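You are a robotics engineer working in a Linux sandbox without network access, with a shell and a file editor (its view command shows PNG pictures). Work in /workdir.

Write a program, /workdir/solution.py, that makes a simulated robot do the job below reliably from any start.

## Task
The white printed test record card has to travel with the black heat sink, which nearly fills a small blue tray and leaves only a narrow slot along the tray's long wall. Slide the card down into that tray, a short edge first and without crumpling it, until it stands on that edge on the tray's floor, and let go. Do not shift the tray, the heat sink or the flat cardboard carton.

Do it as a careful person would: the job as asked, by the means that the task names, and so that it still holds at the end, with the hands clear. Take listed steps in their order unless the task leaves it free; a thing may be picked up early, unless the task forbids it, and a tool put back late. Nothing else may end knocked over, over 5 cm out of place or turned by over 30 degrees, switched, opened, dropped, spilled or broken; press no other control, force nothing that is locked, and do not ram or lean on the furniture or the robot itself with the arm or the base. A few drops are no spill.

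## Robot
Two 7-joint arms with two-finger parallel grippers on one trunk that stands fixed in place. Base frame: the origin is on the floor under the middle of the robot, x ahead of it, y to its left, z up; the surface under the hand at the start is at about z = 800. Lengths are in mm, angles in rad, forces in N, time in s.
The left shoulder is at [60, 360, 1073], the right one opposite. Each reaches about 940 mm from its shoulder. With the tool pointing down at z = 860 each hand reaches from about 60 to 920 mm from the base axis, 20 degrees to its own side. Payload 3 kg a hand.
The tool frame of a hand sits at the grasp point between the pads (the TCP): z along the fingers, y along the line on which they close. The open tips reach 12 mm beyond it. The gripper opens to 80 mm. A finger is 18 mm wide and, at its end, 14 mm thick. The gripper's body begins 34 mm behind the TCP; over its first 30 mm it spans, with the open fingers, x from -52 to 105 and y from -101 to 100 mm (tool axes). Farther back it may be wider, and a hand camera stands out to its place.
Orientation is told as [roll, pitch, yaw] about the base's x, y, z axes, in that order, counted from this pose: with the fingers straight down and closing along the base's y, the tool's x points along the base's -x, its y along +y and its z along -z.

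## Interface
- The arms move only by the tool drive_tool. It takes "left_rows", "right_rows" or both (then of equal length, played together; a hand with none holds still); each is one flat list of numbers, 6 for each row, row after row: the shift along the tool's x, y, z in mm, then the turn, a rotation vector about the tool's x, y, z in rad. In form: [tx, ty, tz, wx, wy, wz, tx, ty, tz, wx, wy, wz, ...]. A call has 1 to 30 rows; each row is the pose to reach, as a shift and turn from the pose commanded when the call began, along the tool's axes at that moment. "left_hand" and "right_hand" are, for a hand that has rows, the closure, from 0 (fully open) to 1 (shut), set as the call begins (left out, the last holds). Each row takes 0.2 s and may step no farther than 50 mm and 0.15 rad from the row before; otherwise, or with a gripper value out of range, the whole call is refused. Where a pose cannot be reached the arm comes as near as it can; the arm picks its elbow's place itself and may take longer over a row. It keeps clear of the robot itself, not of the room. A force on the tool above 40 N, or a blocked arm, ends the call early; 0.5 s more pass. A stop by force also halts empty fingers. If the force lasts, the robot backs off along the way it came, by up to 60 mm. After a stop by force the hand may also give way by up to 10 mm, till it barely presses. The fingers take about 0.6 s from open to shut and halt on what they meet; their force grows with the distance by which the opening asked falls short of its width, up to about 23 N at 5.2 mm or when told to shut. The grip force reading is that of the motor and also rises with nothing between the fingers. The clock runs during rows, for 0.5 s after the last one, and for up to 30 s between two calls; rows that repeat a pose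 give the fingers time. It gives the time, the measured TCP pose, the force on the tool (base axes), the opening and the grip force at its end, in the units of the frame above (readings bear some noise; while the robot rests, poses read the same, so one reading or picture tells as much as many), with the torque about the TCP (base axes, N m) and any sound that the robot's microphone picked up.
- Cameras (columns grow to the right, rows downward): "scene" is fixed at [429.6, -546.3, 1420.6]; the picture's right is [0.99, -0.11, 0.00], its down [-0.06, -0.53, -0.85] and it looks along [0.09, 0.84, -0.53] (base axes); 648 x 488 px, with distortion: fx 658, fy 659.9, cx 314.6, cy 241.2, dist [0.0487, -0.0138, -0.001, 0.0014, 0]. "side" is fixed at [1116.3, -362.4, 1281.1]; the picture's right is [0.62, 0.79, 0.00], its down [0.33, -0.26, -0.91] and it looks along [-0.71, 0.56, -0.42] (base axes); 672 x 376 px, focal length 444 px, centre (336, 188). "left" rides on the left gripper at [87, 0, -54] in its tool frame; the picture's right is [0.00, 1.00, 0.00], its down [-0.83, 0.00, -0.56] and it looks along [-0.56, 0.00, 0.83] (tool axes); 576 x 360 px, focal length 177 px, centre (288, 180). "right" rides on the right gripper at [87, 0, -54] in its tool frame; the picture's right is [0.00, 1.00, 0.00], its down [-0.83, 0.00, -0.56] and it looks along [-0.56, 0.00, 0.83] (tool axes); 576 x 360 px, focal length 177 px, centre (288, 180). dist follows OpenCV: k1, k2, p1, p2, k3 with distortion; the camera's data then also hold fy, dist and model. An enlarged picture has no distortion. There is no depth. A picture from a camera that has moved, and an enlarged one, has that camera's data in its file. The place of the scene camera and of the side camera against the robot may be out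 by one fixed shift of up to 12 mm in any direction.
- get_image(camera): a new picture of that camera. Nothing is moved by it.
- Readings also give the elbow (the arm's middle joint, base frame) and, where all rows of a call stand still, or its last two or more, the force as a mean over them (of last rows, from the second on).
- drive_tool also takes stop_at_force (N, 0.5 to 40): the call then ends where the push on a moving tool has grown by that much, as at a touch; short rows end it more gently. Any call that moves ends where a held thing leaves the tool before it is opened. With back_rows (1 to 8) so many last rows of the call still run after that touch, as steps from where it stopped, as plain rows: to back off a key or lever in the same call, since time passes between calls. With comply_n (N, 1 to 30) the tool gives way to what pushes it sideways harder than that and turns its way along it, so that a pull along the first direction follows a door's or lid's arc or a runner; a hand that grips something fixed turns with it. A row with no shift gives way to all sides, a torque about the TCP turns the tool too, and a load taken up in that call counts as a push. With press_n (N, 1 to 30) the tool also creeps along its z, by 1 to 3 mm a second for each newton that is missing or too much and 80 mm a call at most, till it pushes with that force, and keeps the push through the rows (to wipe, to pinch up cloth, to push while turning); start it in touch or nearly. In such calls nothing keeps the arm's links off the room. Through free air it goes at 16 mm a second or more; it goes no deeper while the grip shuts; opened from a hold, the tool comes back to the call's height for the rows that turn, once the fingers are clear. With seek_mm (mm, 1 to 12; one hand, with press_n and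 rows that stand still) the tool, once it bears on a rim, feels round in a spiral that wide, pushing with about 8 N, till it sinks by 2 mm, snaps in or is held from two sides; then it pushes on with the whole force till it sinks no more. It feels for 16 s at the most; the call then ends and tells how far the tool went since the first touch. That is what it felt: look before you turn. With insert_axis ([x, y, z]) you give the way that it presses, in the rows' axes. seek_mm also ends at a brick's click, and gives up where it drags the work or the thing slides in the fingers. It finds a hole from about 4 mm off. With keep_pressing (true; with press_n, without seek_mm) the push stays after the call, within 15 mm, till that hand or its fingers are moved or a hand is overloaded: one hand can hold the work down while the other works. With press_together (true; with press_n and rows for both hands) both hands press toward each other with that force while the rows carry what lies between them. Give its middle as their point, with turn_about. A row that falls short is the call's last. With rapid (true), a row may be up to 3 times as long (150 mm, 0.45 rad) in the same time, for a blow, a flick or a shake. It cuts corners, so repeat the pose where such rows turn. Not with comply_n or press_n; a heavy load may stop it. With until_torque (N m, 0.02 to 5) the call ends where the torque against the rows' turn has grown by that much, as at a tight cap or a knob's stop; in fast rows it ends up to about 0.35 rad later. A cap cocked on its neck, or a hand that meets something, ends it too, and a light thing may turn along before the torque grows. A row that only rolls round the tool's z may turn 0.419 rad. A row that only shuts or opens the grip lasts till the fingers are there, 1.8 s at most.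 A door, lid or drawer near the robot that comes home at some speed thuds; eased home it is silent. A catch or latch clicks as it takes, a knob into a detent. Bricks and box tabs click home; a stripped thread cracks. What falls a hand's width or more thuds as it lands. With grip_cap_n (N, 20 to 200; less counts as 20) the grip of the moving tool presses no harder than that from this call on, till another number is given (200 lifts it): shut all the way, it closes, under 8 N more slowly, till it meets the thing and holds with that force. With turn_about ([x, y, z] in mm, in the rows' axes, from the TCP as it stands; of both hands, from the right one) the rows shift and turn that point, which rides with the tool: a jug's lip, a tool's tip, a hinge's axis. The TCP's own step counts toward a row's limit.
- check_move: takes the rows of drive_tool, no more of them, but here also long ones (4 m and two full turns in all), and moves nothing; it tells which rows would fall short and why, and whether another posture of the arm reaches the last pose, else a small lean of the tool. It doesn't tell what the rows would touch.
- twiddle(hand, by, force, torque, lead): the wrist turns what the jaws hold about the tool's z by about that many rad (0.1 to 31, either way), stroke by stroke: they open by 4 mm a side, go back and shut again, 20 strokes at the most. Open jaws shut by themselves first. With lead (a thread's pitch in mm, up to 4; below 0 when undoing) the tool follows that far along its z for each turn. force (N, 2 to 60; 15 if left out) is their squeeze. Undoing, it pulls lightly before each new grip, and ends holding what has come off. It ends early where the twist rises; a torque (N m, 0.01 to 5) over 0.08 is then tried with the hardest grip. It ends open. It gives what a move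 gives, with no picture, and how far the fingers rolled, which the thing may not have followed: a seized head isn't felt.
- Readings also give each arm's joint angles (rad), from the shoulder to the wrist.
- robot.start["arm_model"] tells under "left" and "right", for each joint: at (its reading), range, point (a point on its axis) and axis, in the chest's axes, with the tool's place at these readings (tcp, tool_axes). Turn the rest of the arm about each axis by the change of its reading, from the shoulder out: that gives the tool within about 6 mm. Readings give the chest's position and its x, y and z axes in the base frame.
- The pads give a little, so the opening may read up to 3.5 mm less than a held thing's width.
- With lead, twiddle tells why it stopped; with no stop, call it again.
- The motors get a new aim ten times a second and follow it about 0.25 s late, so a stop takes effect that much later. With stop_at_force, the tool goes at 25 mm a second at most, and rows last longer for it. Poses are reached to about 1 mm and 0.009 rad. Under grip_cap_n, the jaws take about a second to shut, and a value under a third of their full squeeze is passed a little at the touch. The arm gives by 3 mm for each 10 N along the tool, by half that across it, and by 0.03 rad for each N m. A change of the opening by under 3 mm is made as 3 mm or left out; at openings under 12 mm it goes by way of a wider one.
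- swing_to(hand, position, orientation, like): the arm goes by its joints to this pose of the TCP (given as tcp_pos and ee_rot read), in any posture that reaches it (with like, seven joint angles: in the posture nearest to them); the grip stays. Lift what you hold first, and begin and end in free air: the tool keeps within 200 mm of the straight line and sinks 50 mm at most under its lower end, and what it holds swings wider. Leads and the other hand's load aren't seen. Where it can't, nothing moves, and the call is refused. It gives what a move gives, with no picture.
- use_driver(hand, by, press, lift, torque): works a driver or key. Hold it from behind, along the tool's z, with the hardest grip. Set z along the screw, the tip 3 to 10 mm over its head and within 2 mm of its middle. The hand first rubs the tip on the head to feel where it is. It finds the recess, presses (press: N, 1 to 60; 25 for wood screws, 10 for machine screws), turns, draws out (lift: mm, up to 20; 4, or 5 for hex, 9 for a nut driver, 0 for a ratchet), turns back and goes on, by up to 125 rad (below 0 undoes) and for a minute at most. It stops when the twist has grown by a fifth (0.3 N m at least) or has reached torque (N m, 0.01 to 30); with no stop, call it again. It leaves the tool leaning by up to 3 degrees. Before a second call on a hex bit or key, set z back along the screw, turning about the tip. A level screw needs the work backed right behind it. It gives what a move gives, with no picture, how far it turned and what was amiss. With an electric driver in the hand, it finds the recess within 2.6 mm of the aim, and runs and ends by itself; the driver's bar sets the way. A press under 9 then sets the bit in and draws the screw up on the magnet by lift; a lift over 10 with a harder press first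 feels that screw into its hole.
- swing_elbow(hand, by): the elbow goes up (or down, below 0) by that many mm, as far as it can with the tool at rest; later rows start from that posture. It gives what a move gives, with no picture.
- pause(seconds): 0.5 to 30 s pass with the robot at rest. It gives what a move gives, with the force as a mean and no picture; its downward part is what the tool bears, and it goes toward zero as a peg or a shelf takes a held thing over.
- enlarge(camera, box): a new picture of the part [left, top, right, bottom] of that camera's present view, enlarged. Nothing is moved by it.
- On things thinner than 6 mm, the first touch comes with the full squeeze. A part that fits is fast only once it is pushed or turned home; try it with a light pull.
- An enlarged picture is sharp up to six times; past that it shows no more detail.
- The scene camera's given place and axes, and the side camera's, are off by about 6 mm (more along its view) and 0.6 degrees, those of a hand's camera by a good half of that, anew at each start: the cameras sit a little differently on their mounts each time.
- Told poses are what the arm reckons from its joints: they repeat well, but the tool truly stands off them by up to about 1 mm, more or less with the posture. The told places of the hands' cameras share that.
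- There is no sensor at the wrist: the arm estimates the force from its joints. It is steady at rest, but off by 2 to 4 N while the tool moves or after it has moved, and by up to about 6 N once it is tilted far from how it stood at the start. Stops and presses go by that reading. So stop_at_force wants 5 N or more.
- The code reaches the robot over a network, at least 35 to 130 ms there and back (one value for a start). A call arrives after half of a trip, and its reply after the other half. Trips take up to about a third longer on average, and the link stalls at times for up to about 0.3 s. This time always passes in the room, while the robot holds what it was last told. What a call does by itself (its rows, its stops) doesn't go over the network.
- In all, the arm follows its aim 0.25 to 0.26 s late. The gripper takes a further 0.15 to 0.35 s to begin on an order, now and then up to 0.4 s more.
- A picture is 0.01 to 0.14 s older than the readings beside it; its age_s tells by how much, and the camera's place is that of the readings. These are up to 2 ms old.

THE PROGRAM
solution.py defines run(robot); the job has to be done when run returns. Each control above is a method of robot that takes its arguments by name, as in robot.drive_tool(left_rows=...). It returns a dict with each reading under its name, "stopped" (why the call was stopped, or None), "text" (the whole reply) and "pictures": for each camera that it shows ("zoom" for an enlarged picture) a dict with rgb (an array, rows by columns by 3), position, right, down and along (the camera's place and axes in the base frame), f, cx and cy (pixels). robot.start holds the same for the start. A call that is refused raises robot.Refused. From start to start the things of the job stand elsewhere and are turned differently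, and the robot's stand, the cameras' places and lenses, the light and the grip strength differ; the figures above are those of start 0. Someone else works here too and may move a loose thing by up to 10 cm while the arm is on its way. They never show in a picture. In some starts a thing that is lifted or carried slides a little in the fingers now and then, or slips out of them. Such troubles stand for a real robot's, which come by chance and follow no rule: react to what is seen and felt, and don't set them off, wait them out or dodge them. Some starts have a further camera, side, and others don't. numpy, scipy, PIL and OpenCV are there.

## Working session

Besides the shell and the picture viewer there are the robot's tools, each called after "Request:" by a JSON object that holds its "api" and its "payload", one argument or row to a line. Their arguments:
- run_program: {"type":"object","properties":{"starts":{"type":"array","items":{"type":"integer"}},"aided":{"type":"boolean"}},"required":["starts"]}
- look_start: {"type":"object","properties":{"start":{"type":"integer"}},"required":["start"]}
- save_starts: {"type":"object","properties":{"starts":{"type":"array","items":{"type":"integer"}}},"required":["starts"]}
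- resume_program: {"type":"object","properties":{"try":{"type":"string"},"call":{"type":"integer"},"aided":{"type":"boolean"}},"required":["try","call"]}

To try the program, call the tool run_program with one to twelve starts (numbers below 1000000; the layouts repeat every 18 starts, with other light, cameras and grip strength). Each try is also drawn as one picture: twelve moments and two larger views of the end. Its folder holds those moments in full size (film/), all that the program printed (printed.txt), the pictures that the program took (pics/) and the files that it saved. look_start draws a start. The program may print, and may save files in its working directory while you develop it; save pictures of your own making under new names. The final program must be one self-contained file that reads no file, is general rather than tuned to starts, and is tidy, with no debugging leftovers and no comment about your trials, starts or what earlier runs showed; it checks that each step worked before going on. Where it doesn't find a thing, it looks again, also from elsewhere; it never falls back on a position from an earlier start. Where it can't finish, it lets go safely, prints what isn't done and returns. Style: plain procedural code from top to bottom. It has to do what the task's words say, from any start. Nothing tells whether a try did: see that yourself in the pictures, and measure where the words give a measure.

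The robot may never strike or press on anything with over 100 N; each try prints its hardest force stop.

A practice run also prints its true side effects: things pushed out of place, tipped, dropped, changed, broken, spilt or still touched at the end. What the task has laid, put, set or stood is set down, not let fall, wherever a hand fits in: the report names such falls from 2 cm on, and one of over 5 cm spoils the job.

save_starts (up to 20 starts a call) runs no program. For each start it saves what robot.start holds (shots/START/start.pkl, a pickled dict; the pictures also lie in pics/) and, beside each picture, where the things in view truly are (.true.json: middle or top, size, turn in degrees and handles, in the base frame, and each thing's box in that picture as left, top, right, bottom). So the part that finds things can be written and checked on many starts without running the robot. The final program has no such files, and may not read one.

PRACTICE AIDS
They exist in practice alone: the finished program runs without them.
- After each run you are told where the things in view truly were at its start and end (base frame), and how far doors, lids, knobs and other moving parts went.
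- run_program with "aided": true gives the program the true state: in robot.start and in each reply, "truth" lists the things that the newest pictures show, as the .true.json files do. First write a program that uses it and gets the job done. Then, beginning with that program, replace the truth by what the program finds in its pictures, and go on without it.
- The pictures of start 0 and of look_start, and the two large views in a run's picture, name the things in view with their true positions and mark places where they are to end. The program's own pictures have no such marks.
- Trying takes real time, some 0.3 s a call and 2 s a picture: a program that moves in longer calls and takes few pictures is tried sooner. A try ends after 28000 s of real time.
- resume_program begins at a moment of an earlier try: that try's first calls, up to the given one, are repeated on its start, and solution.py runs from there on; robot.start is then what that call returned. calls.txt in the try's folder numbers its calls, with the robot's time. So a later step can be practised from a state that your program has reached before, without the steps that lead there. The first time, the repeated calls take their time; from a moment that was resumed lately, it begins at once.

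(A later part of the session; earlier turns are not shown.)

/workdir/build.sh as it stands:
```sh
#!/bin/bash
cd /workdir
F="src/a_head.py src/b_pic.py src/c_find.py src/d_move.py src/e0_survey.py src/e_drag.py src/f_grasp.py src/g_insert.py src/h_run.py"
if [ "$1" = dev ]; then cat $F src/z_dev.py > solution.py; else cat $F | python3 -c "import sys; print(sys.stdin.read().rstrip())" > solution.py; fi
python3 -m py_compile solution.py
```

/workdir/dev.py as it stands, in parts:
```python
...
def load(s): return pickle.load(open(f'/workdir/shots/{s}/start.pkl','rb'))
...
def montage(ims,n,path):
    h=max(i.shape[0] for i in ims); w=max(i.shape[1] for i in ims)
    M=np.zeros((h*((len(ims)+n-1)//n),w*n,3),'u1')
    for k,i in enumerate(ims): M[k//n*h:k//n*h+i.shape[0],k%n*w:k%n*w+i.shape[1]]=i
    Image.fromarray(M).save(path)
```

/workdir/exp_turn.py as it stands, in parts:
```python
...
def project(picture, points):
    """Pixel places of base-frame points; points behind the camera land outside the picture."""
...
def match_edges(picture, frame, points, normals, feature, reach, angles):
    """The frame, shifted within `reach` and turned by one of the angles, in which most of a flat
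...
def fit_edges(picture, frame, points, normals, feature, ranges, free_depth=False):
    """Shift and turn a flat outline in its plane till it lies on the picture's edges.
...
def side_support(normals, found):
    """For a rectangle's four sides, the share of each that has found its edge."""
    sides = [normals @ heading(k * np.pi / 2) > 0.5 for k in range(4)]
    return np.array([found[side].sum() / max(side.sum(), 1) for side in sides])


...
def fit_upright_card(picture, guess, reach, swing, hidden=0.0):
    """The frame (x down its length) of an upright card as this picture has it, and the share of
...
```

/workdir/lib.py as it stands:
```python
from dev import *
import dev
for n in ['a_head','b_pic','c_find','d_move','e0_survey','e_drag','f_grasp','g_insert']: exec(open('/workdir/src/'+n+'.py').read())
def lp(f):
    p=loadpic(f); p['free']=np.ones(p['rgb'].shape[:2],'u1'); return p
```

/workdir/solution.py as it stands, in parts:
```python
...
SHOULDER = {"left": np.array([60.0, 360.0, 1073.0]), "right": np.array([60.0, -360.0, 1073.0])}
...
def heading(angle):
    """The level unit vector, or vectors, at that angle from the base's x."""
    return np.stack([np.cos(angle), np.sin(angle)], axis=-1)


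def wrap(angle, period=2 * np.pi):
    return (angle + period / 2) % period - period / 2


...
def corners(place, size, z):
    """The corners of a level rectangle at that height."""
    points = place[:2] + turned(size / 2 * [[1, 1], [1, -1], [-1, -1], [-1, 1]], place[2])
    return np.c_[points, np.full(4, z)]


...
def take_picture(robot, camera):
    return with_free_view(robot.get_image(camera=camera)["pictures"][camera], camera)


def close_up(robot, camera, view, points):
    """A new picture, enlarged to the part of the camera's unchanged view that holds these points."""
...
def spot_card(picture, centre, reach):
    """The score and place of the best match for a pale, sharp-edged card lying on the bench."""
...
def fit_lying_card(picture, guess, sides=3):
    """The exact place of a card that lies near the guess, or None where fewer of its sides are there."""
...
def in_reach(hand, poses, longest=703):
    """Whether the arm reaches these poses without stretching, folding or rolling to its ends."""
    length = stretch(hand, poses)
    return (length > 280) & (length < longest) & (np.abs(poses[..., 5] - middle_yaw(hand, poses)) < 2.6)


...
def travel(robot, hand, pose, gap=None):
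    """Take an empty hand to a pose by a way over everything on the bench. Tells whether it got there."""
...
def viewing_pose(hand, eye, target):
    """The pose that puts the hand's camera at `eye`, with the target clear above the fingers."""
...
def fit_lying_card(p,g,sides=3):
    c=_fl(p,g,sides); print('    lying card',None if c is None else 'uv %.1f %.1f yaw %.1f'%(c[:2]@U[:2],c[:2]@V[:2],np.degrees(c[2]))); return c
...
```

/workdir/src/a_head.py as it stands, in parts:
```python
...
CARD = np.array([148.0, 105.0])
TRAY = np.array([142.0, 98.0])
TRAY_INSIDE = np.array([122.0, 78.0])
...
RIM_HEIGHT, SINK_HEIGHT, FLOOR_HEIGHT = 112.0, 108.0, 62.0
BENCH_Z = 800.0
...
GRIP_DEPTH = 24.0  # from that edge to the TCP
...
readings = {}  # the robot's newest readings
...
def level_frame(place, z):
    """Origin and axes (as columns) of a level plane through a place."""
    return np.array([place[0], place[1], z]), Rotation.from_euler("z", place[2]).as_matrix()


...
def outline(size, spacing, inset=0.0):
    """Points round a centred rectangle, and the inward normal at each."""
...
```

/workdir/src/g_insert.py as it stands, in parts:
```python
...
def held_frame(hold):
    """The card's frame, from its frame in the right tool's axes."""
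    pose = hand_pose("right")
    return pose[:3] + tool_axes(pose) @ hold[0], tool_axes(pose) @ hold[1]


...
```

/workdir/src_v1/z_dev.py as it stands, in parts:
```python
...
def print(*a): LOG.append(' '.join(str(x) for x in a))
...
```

```bash
cd /workdir && cat > mkzoom.py <<'E'
from lib import *
import glob,re,pickle,os
U2=np.array([1,-1])/2**.5; V2=np.array([1,1])/2**.5
S=[]
for d in sorted(glob.glob('runs/0*_start*')):
    if int(d[5:8])<9 or not os.path.exists(d+'/log.txt'): continue
    L=open(d+'/log.txt').read().split('\n')
    m=re.match(r'true tray (\S+) (\S+)',L[0])
    if not m: continue
    tray=np.r_[float(m[1])*U2+float(m[2])*V2,-np.pi/4]
    pics=sorted(glob.glob(d+'/pics/*zoom.png')); items=[]; pose=None; gap=80; guess=None; over=False
    for i,l in enumerate(L):
        m=re.match(r'  drive \S+ r t=\S+ uvz (\S+) (\S+) (\S+) \[(.*?)\] .* gap ([\d.]+)',l)
        if m: pose=np.r_[float(m[1])*U2+float(m[2])*V2,float(m[3]),[float(x) for x in m[4].split()]]; gap=float(m[5])
        m=re.match(r'    \[enlarge left\] true card uvz (\S+) (\S+) (\S+) yaw (\S+) tilt (\S+)',l)
        if m: items.append(dict(pose=pose,gap=gap,card=np.r_[float(m[1])*U2+float(m[2])*V2,float(m[3])],tilt=float(m[5]),tray=tray,guess=guess,line=i))
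        if l.startswith('    sink') and 'None' not in l:
            m=re.match(r'    tray (\S+) (\S+) (\S+) yaw (\S+)',L[i-1]); guess=np.r_[float(m[1])*U2+float(m[2])*V2,np.radians(float(m[4]))]
    if len(items)!=len(pics): print('skip',d,len(items),len(pics)); continue
    for it,p in zip(items,pics):
        P=lp(p); it.update(name=p,pic=P,kind='over' if P['position'][2]>1090 else 'watch' if it['card'][2]<802 else 'held' if it['gap']<1 else 'end'); S.append(it)
pickle.dump(S,open('/tmp/zoom.pkl','wb')); import collections; print(collections.Counter(s['kind'] for s in S))
E
python3 mkzoom.py; cat > t9.py <<'E'
from lib import *
import pickle,sys
S=pickle.load(open('/tmp/zoom.pkl','rb'))
def draw(pic,frame,points,found):
    im=cv2.resize(pic['rgb'],None,fx=1.5,fy=1.5).copy()
    px=(project(pic,frame[0]+points@frame[1][:,:2].T)+.5)*1.5
    for p,f in zip(px,found): cv2.circle(im,(int(p[0]),int(p[1])),2,(0,255,0) if f else (255,0,0),-1)
    return im
ims=[]
for s in S:
    if s['name'].endswith(('550/pics/042_zoom.png','550/pics/075_zoom.png')):
        picture=s['pic']
        outer, inner = outline(TRAY, 3.0, inset=3), outline(TRAY_INSIDE, 3.0, inset=11)
        points, normals = np.r_[outer[0], inner[0]], np.r_[outer[1], -inner[1]]
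        frame = level_frame(s['guess'], BENCH_Z + RIM_HEIGHT)
        frame = match_edges(picture, frame, points, normals, bright_blue, 25, np.radians(np.arange(-6, 7, 1.5)))
        print(frame[0]@U,frame[0]@V)
        frame, found = fit_edges(picture, frame, points, normals, bright_blue, (3, 2, 1.5), free_depth=True)
        print(frame[0]@U,frame[0]@V,frame[0][2],side_support(normals,found)); ims.append(draw(picture,frame,points,found))
    if s['name'].endswith(('543/pics/055_zoom.png','543/pics/057_zoom.png')):
        readings['right_tcp_pos']=s['pose'][:3]; readings['right_ee_rot']=s['pose'][3:]
        hold = np.array([0, 0, CARD[0] / 2 - GRIP_DEPTH]), np.array([[0.0, -1, 0], [0, 0, -1], [1, 0, 0]])
        g=held_frame(hold); g=(s['card']+[0,-3,3],g[1])
        f,sup=fit_upright_card(s['pic'],g,20,0.2,hidden=60); print(f[0]-s['card'],sup)
        points, normals = outline(CARD, 3.0, inset=3)
        ims.append(draw(s['pic'],f,points,points[:,0]<14))
montage(ims,2,'pics/o.png')
E
python3 t9.py
```

```text
Counter({'held': 325, 'watch': 73, 'over': 70, 'end': 58})
[-0.25593479 -2.73314745  3.1846205 ] 0.7634408602150538
[  0.12951844  -4.17480472 -12.25787654] 0.7526881720430108
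202.38541093851242 532.3706427623384
204.0417841759248 530.2096845124114 910.1109848593978 [0.96153846 1.         0.61538462 0.04878049]
202.38748630394696 532.2748410133609
205.2240983489858 530.6139380571764 910.0672593048483 [0.96153846 1.         0.96153846 0.37804878]
```

View /workdir/pics/o.png

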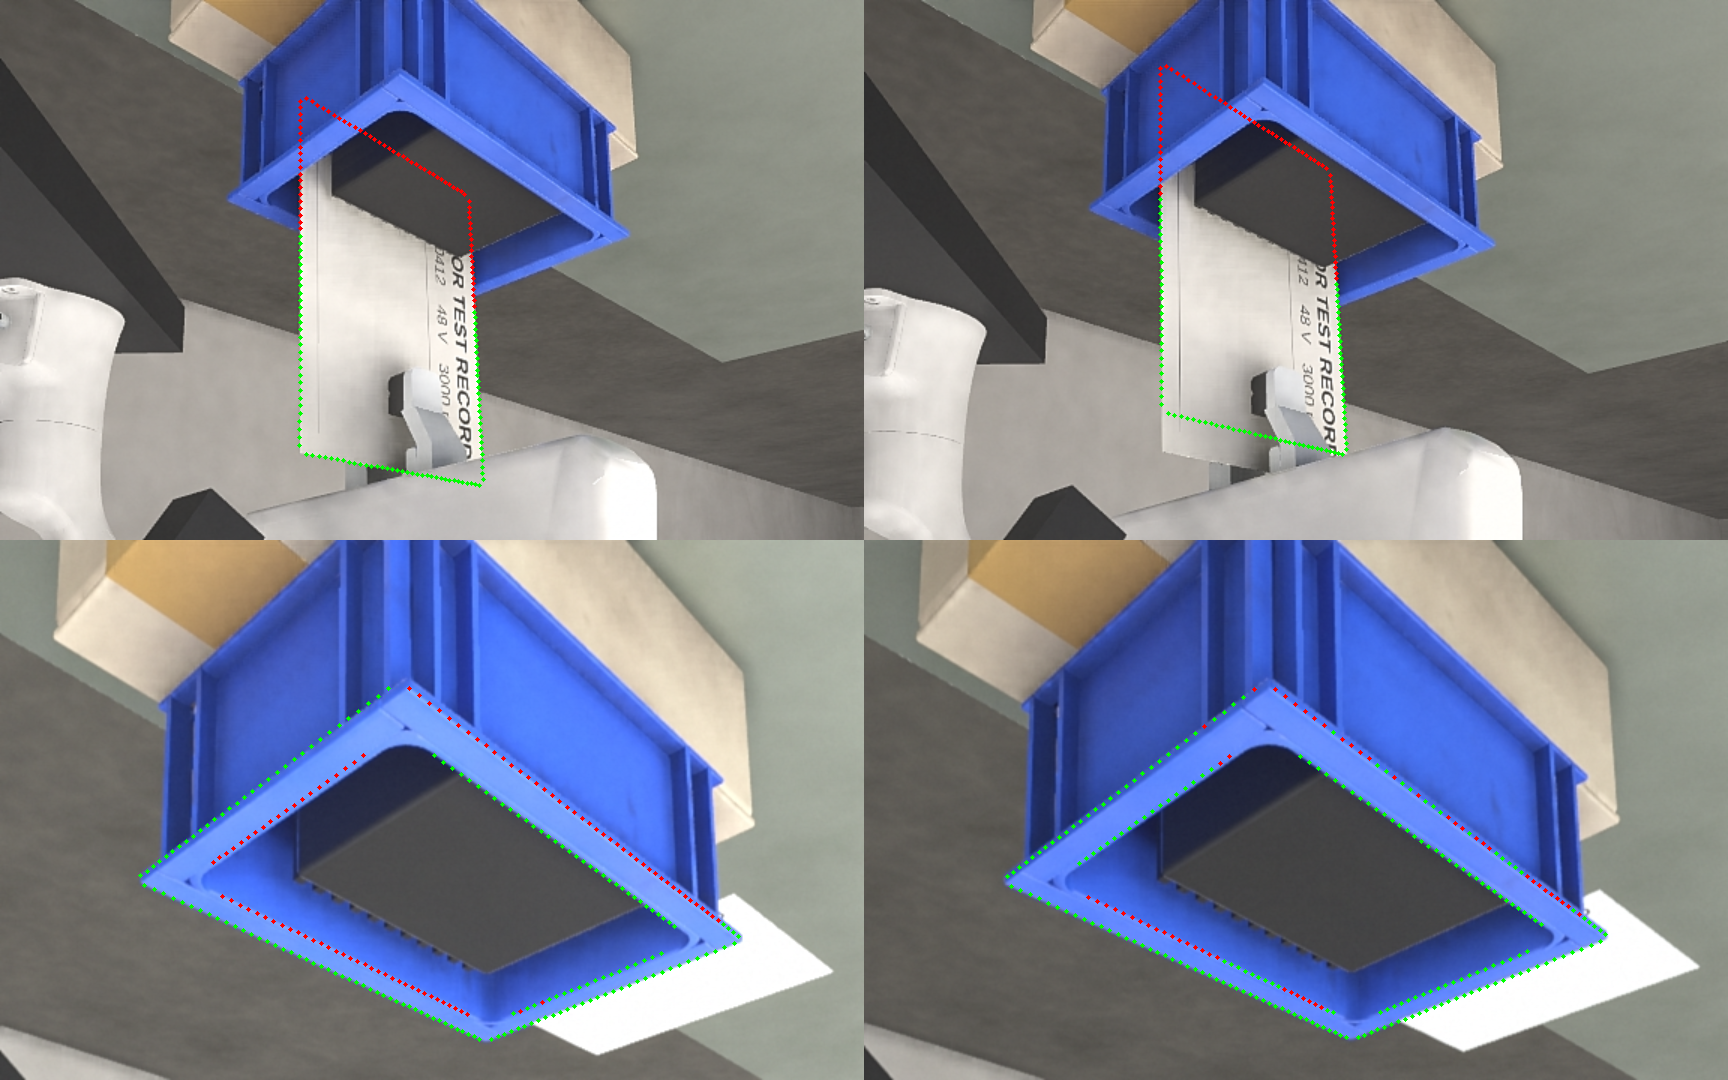

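```bash
cd /workdir && ./build.sh; cat >> solution.py <<'E'


U=np.array([1,-1,0])/2**.5; V=np.array([1,1,0])/2**.5
def run(robot):
    readings.update(robot.start)
    card=np.r_[738*U[:2]+555*V[:2],-np.pi/4]; target=np.r_[card[:2],800]
    back = SHOULDER['right'][:2] - target[:2]
    for facing,slant,height in ((-np.pi/4,0.35,250),(np.pi/4,1.4,200),(np.pi/4,1.1,260),(-np.pi/4,1.0,170),(-np.pi/4,0.6,150)):
        for retreat in range(0, 500, 20):
            eye = target[:2] - slant * height * heading(facing) + retreat * back / np.linalg.norm(back)
            pose = viewing_pose('right', np.r_[eye, target[2] + height], target)
            if in_reach('right', pose): break
        ok=travel(robot,'right',pose,80)
        p=take_picture(robot,'right'); z=close_up(robot,'right',p,corners(card,CARD+60,800))
        out=[]
        for q in (p,z):
            s,pl=spot_card(q,card[:2],260); c=fit_lying_card(q,pl)
            out.append((round(float(s),2),None if c is None else np.round([(c-card)[:2]@U[:2],(c-card)[:2]@V[:2],np.degrees(wrap(c[2]-card[2],np.pi))],1).tolist()))
        print(ok,retreat,np.round(pose,2),out)
E
```

```text
(no output)
```

Request:
{"api": "resume_program", "payload": {
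  "try": "024_start556",
  "call": 4,
  "aided": true
}}

```text
start 556: the program ran to its end; ended at 34 s after 15 calls; force stops 0; side effects: none; picture: runs/025_start556/film.png
truly, at the start (base frame, mm): test record card middle [914.0, -129.0, 800.0], turned -45.0 degrees; small box top [686.0, 121.0, 862.0], turned -45.0 degrees; heat sink middle [691.0, 126.0, 885.0], turned -45.0 degrees; small blue tray middle [686.0, 121.0, 885.0], turned -45.0 degrees; flat carton middle [684.0, 118.0, 829.0], turned -45.0 degrees
truly, at the end (base frame, mm): test record card middle [914.0, -129.0, 800.0], turned -45.0 degrees; steel pin middle [1073.0, 12.0, 804.0], turned -45.0 degrees; small blue tray middle [686.0, 121.0, 885.0], turned -45.0 degrees; heat sink middle [691.0, 126.0, 885.0], turned -45.0 degrees; flat carton middle [684.0, 118.0, 829.0], turned -45.0 degrees
True 120 [ 8.31340e+02 -1.15120e+02  1.01483e+03  0.00000e+00 -2.00000e-01
 -1.70000e-01] [(0.42, None), (0.56, [-1.2, -4.5, -0.4])]
True 0 [ 7.8868e+02 -2.5501e+02  9.9745e+02  0.0000e+00 -5.3000e-01  7.9000e-01] [(0.39, None), (0.96, [2.7, -2.4, -0.4])]
True 0 [ 7.83730e+02 -2.59960e+02  1.04546e+03  0.00000e+00 -4.10000e-01
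  7.90000e-01] [(0.46, [2.1, -10.8, -0.5]), (0.93, [2.4, -3.4, -0.4])]
True 40 [ 8.3902e+02 -7.7370e+01  9.5707e+02  0.0000e+00 -4.3000e-01 -6.0000e-01] [(0.61, [-5.5, -4.1, -0.4]), (0.76, [-2.1, -3.7, -0.4])]
True 80 [ 8.6945e+02 -1.1578e+02  9.2972e+02  0.0000e+00 -3.6000e-01 -2.9000e-01] [(0.58, [-2.7, -4.7, -0.4]), (0.82, [-1.2, -3.9, -0.3])]
```

```bash
cd /workdir && cp good_v1.py solution.py; d=$(ls -d runs/*_start556 | tail -1); python3 - <<E
from dev import *
f=[x for x in sorted(glob.glob('$d/pics/*.png')) if '/000_' not in x][-10:]; print(f)
montage([cv2.resize(np.array(Image.open(x).convert('RGB')),None,fx=.7,fy=.7) for x in f],4,'pics/o.png')
E
```

```text
['runs/025_start556/pics/008_right.png', 'runs/025_start556/pics/009_zoom.png', 'runs/025_start556/pics/011_right.png', 'runs/025_start556/pics/012_zoom.png', 'runs/025_start556/pics/015_right.png', 'runs/025_start556/pics/016_zoom.png', 'runs/025_start556/pics/019_right.png', 'runs/025_start556/pics/020_zoom.png', 'runs/025_start556/pics/022_right.png', 'runs/025_start556/pics/023_zoom.png']
```

View /workdir/pics/o.png

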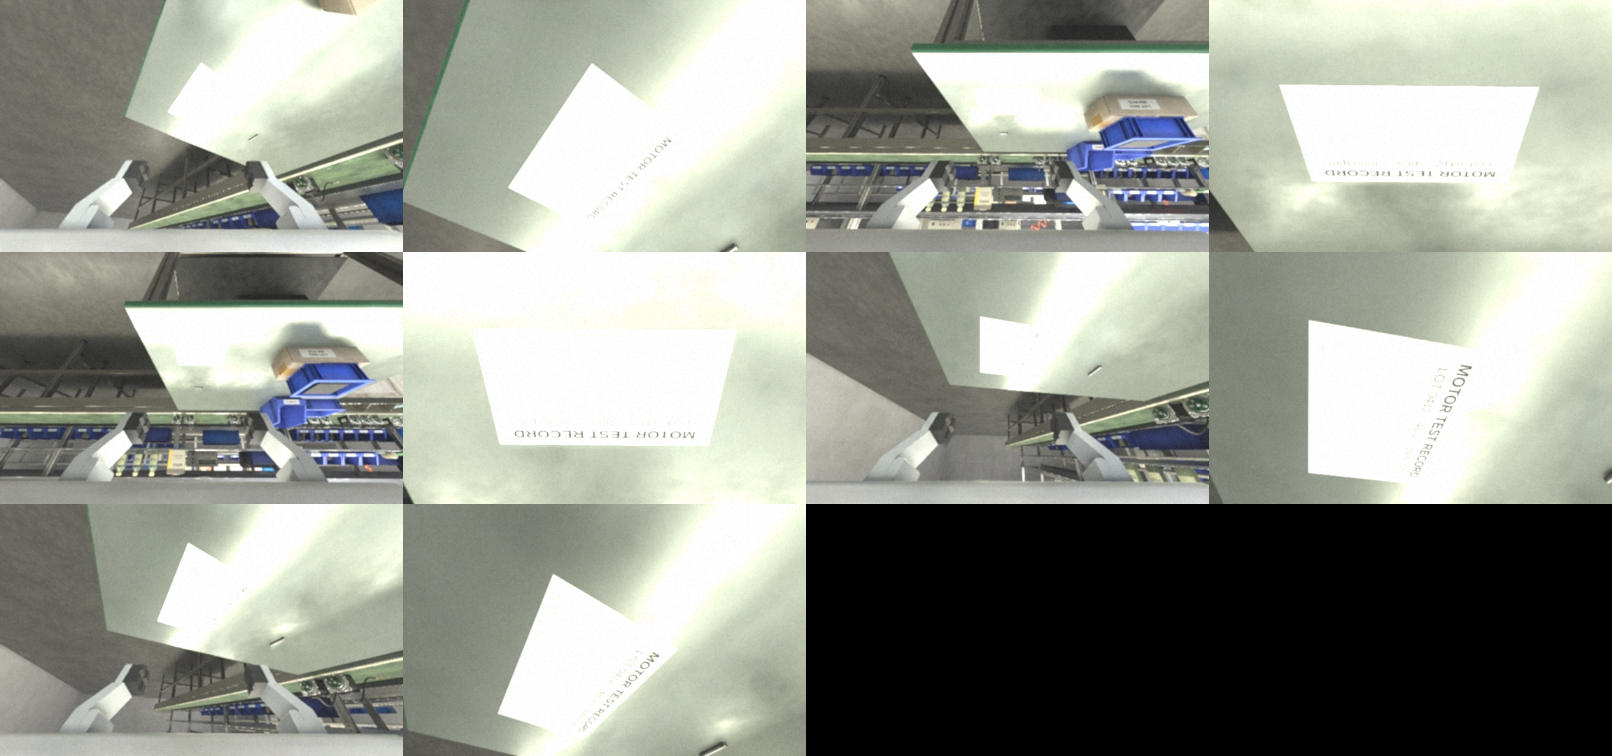

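```bash
cd /workdir && ls && wc -l src/* && cat build.sh && cat src/a_head* src/b_pic* 
```

```text
__pycache__
base_dev.py
build.sh
dev.py
e1.py
e2.py
e3.py
e4.py
e5.py
ed.py
exp_drag.py
exp_turn.py
good_v1.py
lib.py
lib0.py
mkset.py
mkzoom.py
mont.py
pics
runs
shots
solution.py
src
src_bak_2017
src_v1
start0
summ.py
t1.py
t2.py
t3.py
t4.py
t5.py
t6.py
t7.py
t8.py
t9.py
  102 src/a_head.py
  183 src/b_pic.py
  182 src/c_find.py
  117 src/d_move.py
   55 src/e0_survey.py
  195 src/e_drag.py
   69 src/f_grasp.py
  156 src/g_insert.py
   20 src/h_run.py
   66 src/z_dev.py
 1145 total
#!/bin/bash
cd /workdir
F="src/a_head.py src/b_pic.py src/c_find.py src/d_move.py src/e0_survey.py src/e_drag.py src/f_grasp.py src/g_insert.py src/h_run.py"
if [ "$1" = dev ]; then cat $F src/z_dev.py > solution.py; else cat $F | python3 -c "import sys; print(sys.stdin.read().rstrip())" > solution.py; fi
python3 -m py_compile solution.py
"""Stand the test record card in the slot between the heat sink and the wall of its tray.

The card cannot be pinched off the bare bench. It is dragged under the fingertips until a short
edge juts over the bench's front edge, taken there by its faces, stood upright and lowered into
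the slot, while the left hand's camera measures card and tray in one picture.

Lengths are in mm, angles in rad. A pose is [x, y, z, roll, pitch, yaw] in the base frame.
A place on a level surface is [x, y, angle of the long side].
"""
from itertools import product

import cv2
import numpy as np
from scipy.optimize import least_squares
from scipy.spatial import cKDTree
from scipy.spatial.transform import Rotation

# The things: length and width, and heights over the bench.
CARD = np.array([148.0, 105.0])
TRAY = np.array([142.0, 98.0])
TRAY_INSIDE = np.array([122.0, 78.0])
SINK = np.array([80.0, 60.0])
CARTON = np.array([200.0, 90.0])
RIM_HEIGHT, SINK_HEIGHT, FLOOR_HEIGHT = 112.0, 108.0, 62.0
BENCH_Z = 800.0

# The robot.
SHOULDER = {"left": np.array([60.0, 360.0, 1073.0]), "right": np.array([60.0, -360.0, 1073.0])}
PARKED = {"left": np.array([400.0, 430, 1130, 0, 0, 0]), "right": np.array([500.0, -300, 1130, 0, 0, 0])}
FREE_YAW = {"left": -0.785, "right": 0.785}  # the middle of the wrist's range, from the arm's heading
FINGERS_DOWN = np.diag([-1.0, 1.0, -1.0])
HAND_CAMERA = np.array([87.0, 0.0, -54.0])
DEPTH_DOUBT = 24.0  # the most that a hand camera misjudges a height by
FINGERTIP = 12.7
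TRAVEL_Z = BENCH_Z + 190

# The method.
DRAG_FORCE = 17.0
OVERHANG = 53.0  # of the card's short edge over the bench's edge
GRIP_DEPTH = 24.0  # from that edge to the TCP
CLEARANCE = 45.0  # of the carried card over the tray's rim: more than it can slide in the fingers

readings = {}  # the robot's newest readings


class Unfinished(Exception):
    """A step that cannot be done; its text tells which."""


class Dropped(Unfinished):
    """The card has slipped out of the fingers."""


# ---------------------------------------------------------------- geometry

def heading(angle):
    """The level unit vector, or vectors, at that angle from the base's x."""
    return np.stack([np.cos(angle), np.sin(angle)], axis=-1)


def wrap(angle, period=2 * np.pi):
    return (angle + period / 2) % period - period / 2


def turned(points, angle):
    """Level points or vectors, turned about the vertical."""
    return points[..., :1] * heading(angle) + points[..., 1:] * heading(angle + np.pi / 2)


def box_distance(points, place, size):
    """How far level points lie outside a rectangle; below zero inside it."""
    excess = np.abs(turned(points - place[..., :2], -place[..., 2])) - size / 2
    return np.linalg.norm(np.maximum(excess, 0), axis=-1) + np.minimum(excess.max(axis=-1), 0)


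def level_frame(place, z):
    """Origin and axes (as columns) of a level plane through a place."""
    return np.array([place[0], place[1], z]), Rotation.from_euler("z", place[2]).as_matrix()


def tool_axes(pose):
    return Rotation.from_euler("xyz", pose[..., 3:]).as_matrix() @ FINGERS_DOWN


def outline(size, spacing, inset=0.0):
    """Points round a centred rectangle, and the inward normal at each."""
    points, normals = [], []
    for normal in np.array([[1.0, 0], [0, 1], [-1, 0], [0, -1]]):
        side = normal[::-1]
        half = abs(side @ size) / 2 - inset
        for s in np.linspace(-half, half, int(2 * half / spacing) + 2):
            points.append(-normal * size / 2 + s * side)
            normals.append(normal)
    return np.array(points), np.array(normals)


def corners(place, size, z):
    """The corners of a level rectangle at that height."""
    points = place[:2] + turned(size / 2 * [[1, 1], [1, -1], [-1, -1], [-1, 1]], place[2])
    return np.c_[points, np.full(4, z)]


# ---------------------------------------------------------------- pictures

def project(picture, points):
    """Pixel places of base-frame points; points behind the camera land outside the picture."""
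    rays = points - picture["position"]
    depth = np.maximum(rays @ picture["along"], 1e-3)
    x = np.clip(rays @ picture["right"] / depth, -9, 9)
    y = np.clip(rays @ picture["down"] / depth, -9, 9)
    if picture.get("dist") is not None:
        k1, k2, p1, p2, k3 = picture["dist"]
        r2 = np.minimum(x * x + y * y, 1.5)
        gain = 1 + r2 * (k1 + r2 * (k2 + r2 * k3))
        x, y = (x * gain + 2 * p1 * x * y + p2 * (r2 + 2 * x * x),
                y * gain + p1 * (r2 + 2 * y * y) + 2 * p2 * x * y)
    pixels = np.stack([picture["cx"] + picture["f"] * x,
                       picture["cy"] + picture.get("fy", picture["f"]) * y], axis=-1) - 0.5
    pixels[depth <= 1e-3] = -1e4
    return pixels


def with_free_view(picture, camera):
    """The picture with a mask, "free", of the pixels that the camera's own hand does not cover."""
    free = np.ones(picture["rgb"].shape[:2], np.uint8)
    if camera in SHOULDER:
        axes = tool_axes(np.r_[0, 0, 0, readings[camera + "_ee_rot"]])
        half_gap = readings[camera + "_finger_gap"] / 2
        parts = [[(x, y, z) for x in (-50, 26) for y in (-130, 130) for z in (-31, -60)]]
        for side in (-1, 1):
            for rings in ([(15, -4, 17), (-14, -4, 21)], [(-10, 0, 21), (-40, 3, 35)]):
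                parts.append([(x, side * (half_gap + y), z)
                              for z, *ys in rings for y in ys for x in (-13, 14)])
        for part in parts:
            pixels = project(picture, readings[camera + "_tcp_pos"] + np.array(part, float) @ axes.T)
            cv2.fillConvexPoly(free, cv2.convexHull(pixels.astype(np.int32)), 0)
    return dict(picture, free=free)


def sample(picture, frame, points):
    """The colours seen at a 2-D array of points of a plane, and which of them are in free view."""
    origin, axes = frame
    pixels = project(picture, origin + points @ axes[:, :2].T).astype(np.float32)
    colours = cv2.remap(picture["rgb"].astype(np.float32), pixels, None, cv2.INTER_LINEAR,
                        borderMode=cv2.BORDER_REPLICATE)
    return colours, cv2.remap(picture["free"], pixels, None, cv2.INTER_NEAREST) > 0


def grid(half_x, half_y, step):
    xs, ys = (step * np.arange(-int(half / step), int(half / step) + 1) for half in (half_x, half_y))
    return np.stack(np.meshgrid(xs, ys), axis=-1)


def whiteness(colours):
    return colours.min(axis=-1)


def blueness(colours):
    return colours[..., 2] - colours[..., :2].max(axis=-1)


def bright_blue(colours):
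    return colours[..., 2] - 0.6 * colours[..., :2].max(axis=-1)


def greyness(colours):
    return 2 * whiteness(colours) - colours[..., 2]


def shrink(mask, pixels):
    return cv2.erode(mask.astype(np.uint8), np.ones((2 * pixels + 1,) * 2, np.uint8)) > 0


def gradients(image, sigma):
    smooth = cv2.GaussianBlur(image, (0, 0), sigma)
    return np.stack(np.gradient(smooth)[::-1], axis=-1)


def stencil(points, angle, step):
    """A correlation kernel that averages a map over these points, turned by the angle."""
    half = int(np.linalg.norm(points, axis=-1).max() / step) + 1
    cells = np.rint(turned(points, angle) / step).astype(int) + half
    kernel = np.zeros((2 * half + 1,) * 2, np.float32)
    np.add.at(kernel, (cells[:, 1], cells[:, 0]), 1 / len(points))
    return kernel


def average_over(image, points, angle, step):
    return cv2.filter2D(image.astype(np.float32), -1, stencil(points, angle, step),
                        borderType=cv2.BORDER_CONSTANT)


def take_picture(robot, camera):
    return with_free_view(robot.get_image(camera=camera)["pictures"][camera], camera)


def close_up(robot, camera, view, points):
    """A new picture, enlarged to the part of the camera's unchanged view that holds these points."""
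    pixels = np.clip(project(view, points), 0, view["rgb"].shape[1::-1])
    box = [int(edge) for edge in (*pixels.min(axis=0), *pixels.max(axis=0))]
    if min(box[2] - box[0], box[3] - box[1]) < 20:
        return take_picture(robot, camera)
    return with_free_view(robot.enlarge(camera=camera, box=box)["pictures"]["zoom"], camera)


def moved_frame(frame, shift, angle):
    origin, axes = frame
    return origin + axes @ shift, axes @ Rotation.from_euler("z", angle).as_matrix()


def match_edges(picture, frame, points, normals, feature, reach, angles):
    """The frame, shifted within `reach` and turned by one of the angles, in which most of a flat
    outline lies on edges at which the feature rises along its normals."""
    step = 1.5
    half = np.linalg.norm(points, axis=1).max() + reach
    plane = grid(half, half, step)
    colours, free = sample(picture, frame, plane)
    slope = gradients(feature(colours), 1.0) * shrink(free, 2)[..., None]
    best = -np.inf, frame
    for angle in angles:
        score = 0
        for turn in np.arange(4) * np.pi / 2:
            side = points[normals @ heading(turn) > 0.5]
            if len(side):
                rise = np.tanh(np.maximum(slope @ heading(angle + turn), 0) / 8)
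                score = score + len(side) * average_over(rise, side, angle, step)
        score[np.abs(plane).max(axis=-1) > reach] = 0
        cell = np.unravel_index(score.argmax(), score.shape)
        if score[cell] > best[0]:
            best = score[cell], moved_frame(frame, np.r_[plane[cell], 0], angle)
    return best[1]


def fit_edges(picture, frame, points, normals, feature, ranges, free_depth=False):
    """Shift and turn a flat outline in its plane till it lies on the picture's edges.

    The feature rises along the normals; `ranges` are the search widths of the passes. With
    free_depth the plane may shift along its normal too. Gives the new frame and which points have
    found their edge.
    """
    for reach in ranges:
        offsets = np.arange(-reach - 3, reach + 3.1, 0.25)
        tangents = turned(normals, np.pi / 2)
        across = points[:, None] + offsets[:, None] * normals[:, None]
        strips = [sample(picture, frame, across + s * tangents[:, None]) for s in (-1.5, -0.5, 0.5, 1.5)]
        profiles = np.mean([feature(colours) for colours, _ in strips], axis=0)
        free = np.all([in_view for _, in_view in strips], axis=0)
        seen = free[:, len(offsets) // 2 - 12:len(offsets) // 2 + 13].all(axis=1)
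        rise = np.gradient(cv2.GaussianBlur(profiles, (15, 1), 2.0), 0.25, axis=1) * free
        peak = (rise * np.exp(-0.5 * (offsets / reach) ** 2))[:, 12:-12].argmax(axis=1) + 12
        window = peak[:, None] + np.arange(-6, 7)
        near = np.take_along_axis(rise, window, axis=1)
        weight = np.maximum(near - 0.5 * near.max(axis=1, keepdims=True), 0) + 1e-9
        shift = (weight * offsets[window]).sum(axis=1) / weight.sum(axis=1)
        found = seen & (near.max(axis=1) > 2.5)
        if found.sum() < 10:
            return frame, np.zeros_like(found)
        origin, axes = frame
        eye = (picture["position"] - origin) @ axes
        hits = points + shift[:, None] * normals

        def misfit(change):
            on_plane = hits + (eye[:2] - hits) * change[3] / eye[2]
            return np.sum((turned(on_plane - change[:2], -change[2] / 100) - points) * normals, axis=1)

        stiffness = np.array([0.02, 0.02, 0.02, 0.05 if free_depth else 100])
        change = np.zeros(4)
        for scale in (reach / 2, 0.6):
            change = least_squares(lambda c: np.r_[misfit(c)[found], stiffness * c], change,
                                   loss="cauchy", f_scale=scale).x
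        frame = moved_frame(frame, change[[0, 1, 3]], change[2] / 100)
    return frame, found & (np.abs(misfit(change)) < 1.2)


def side_support(normals, found):
    """For a rectangle's four sides, the share of each that has found its edge."""
    sides = [normals @ heading(k * np.pi / 2) > 0.5 for k in range(4)]
    return np.array([found[side].sum() / max(side.sum(), 1) for side in sides])


def frame_place(frame):
    origin, axes = frame
    return np.array([origin[0], origin[1], np.arctan2(axes[1, 0], axes[0, 0])])
```

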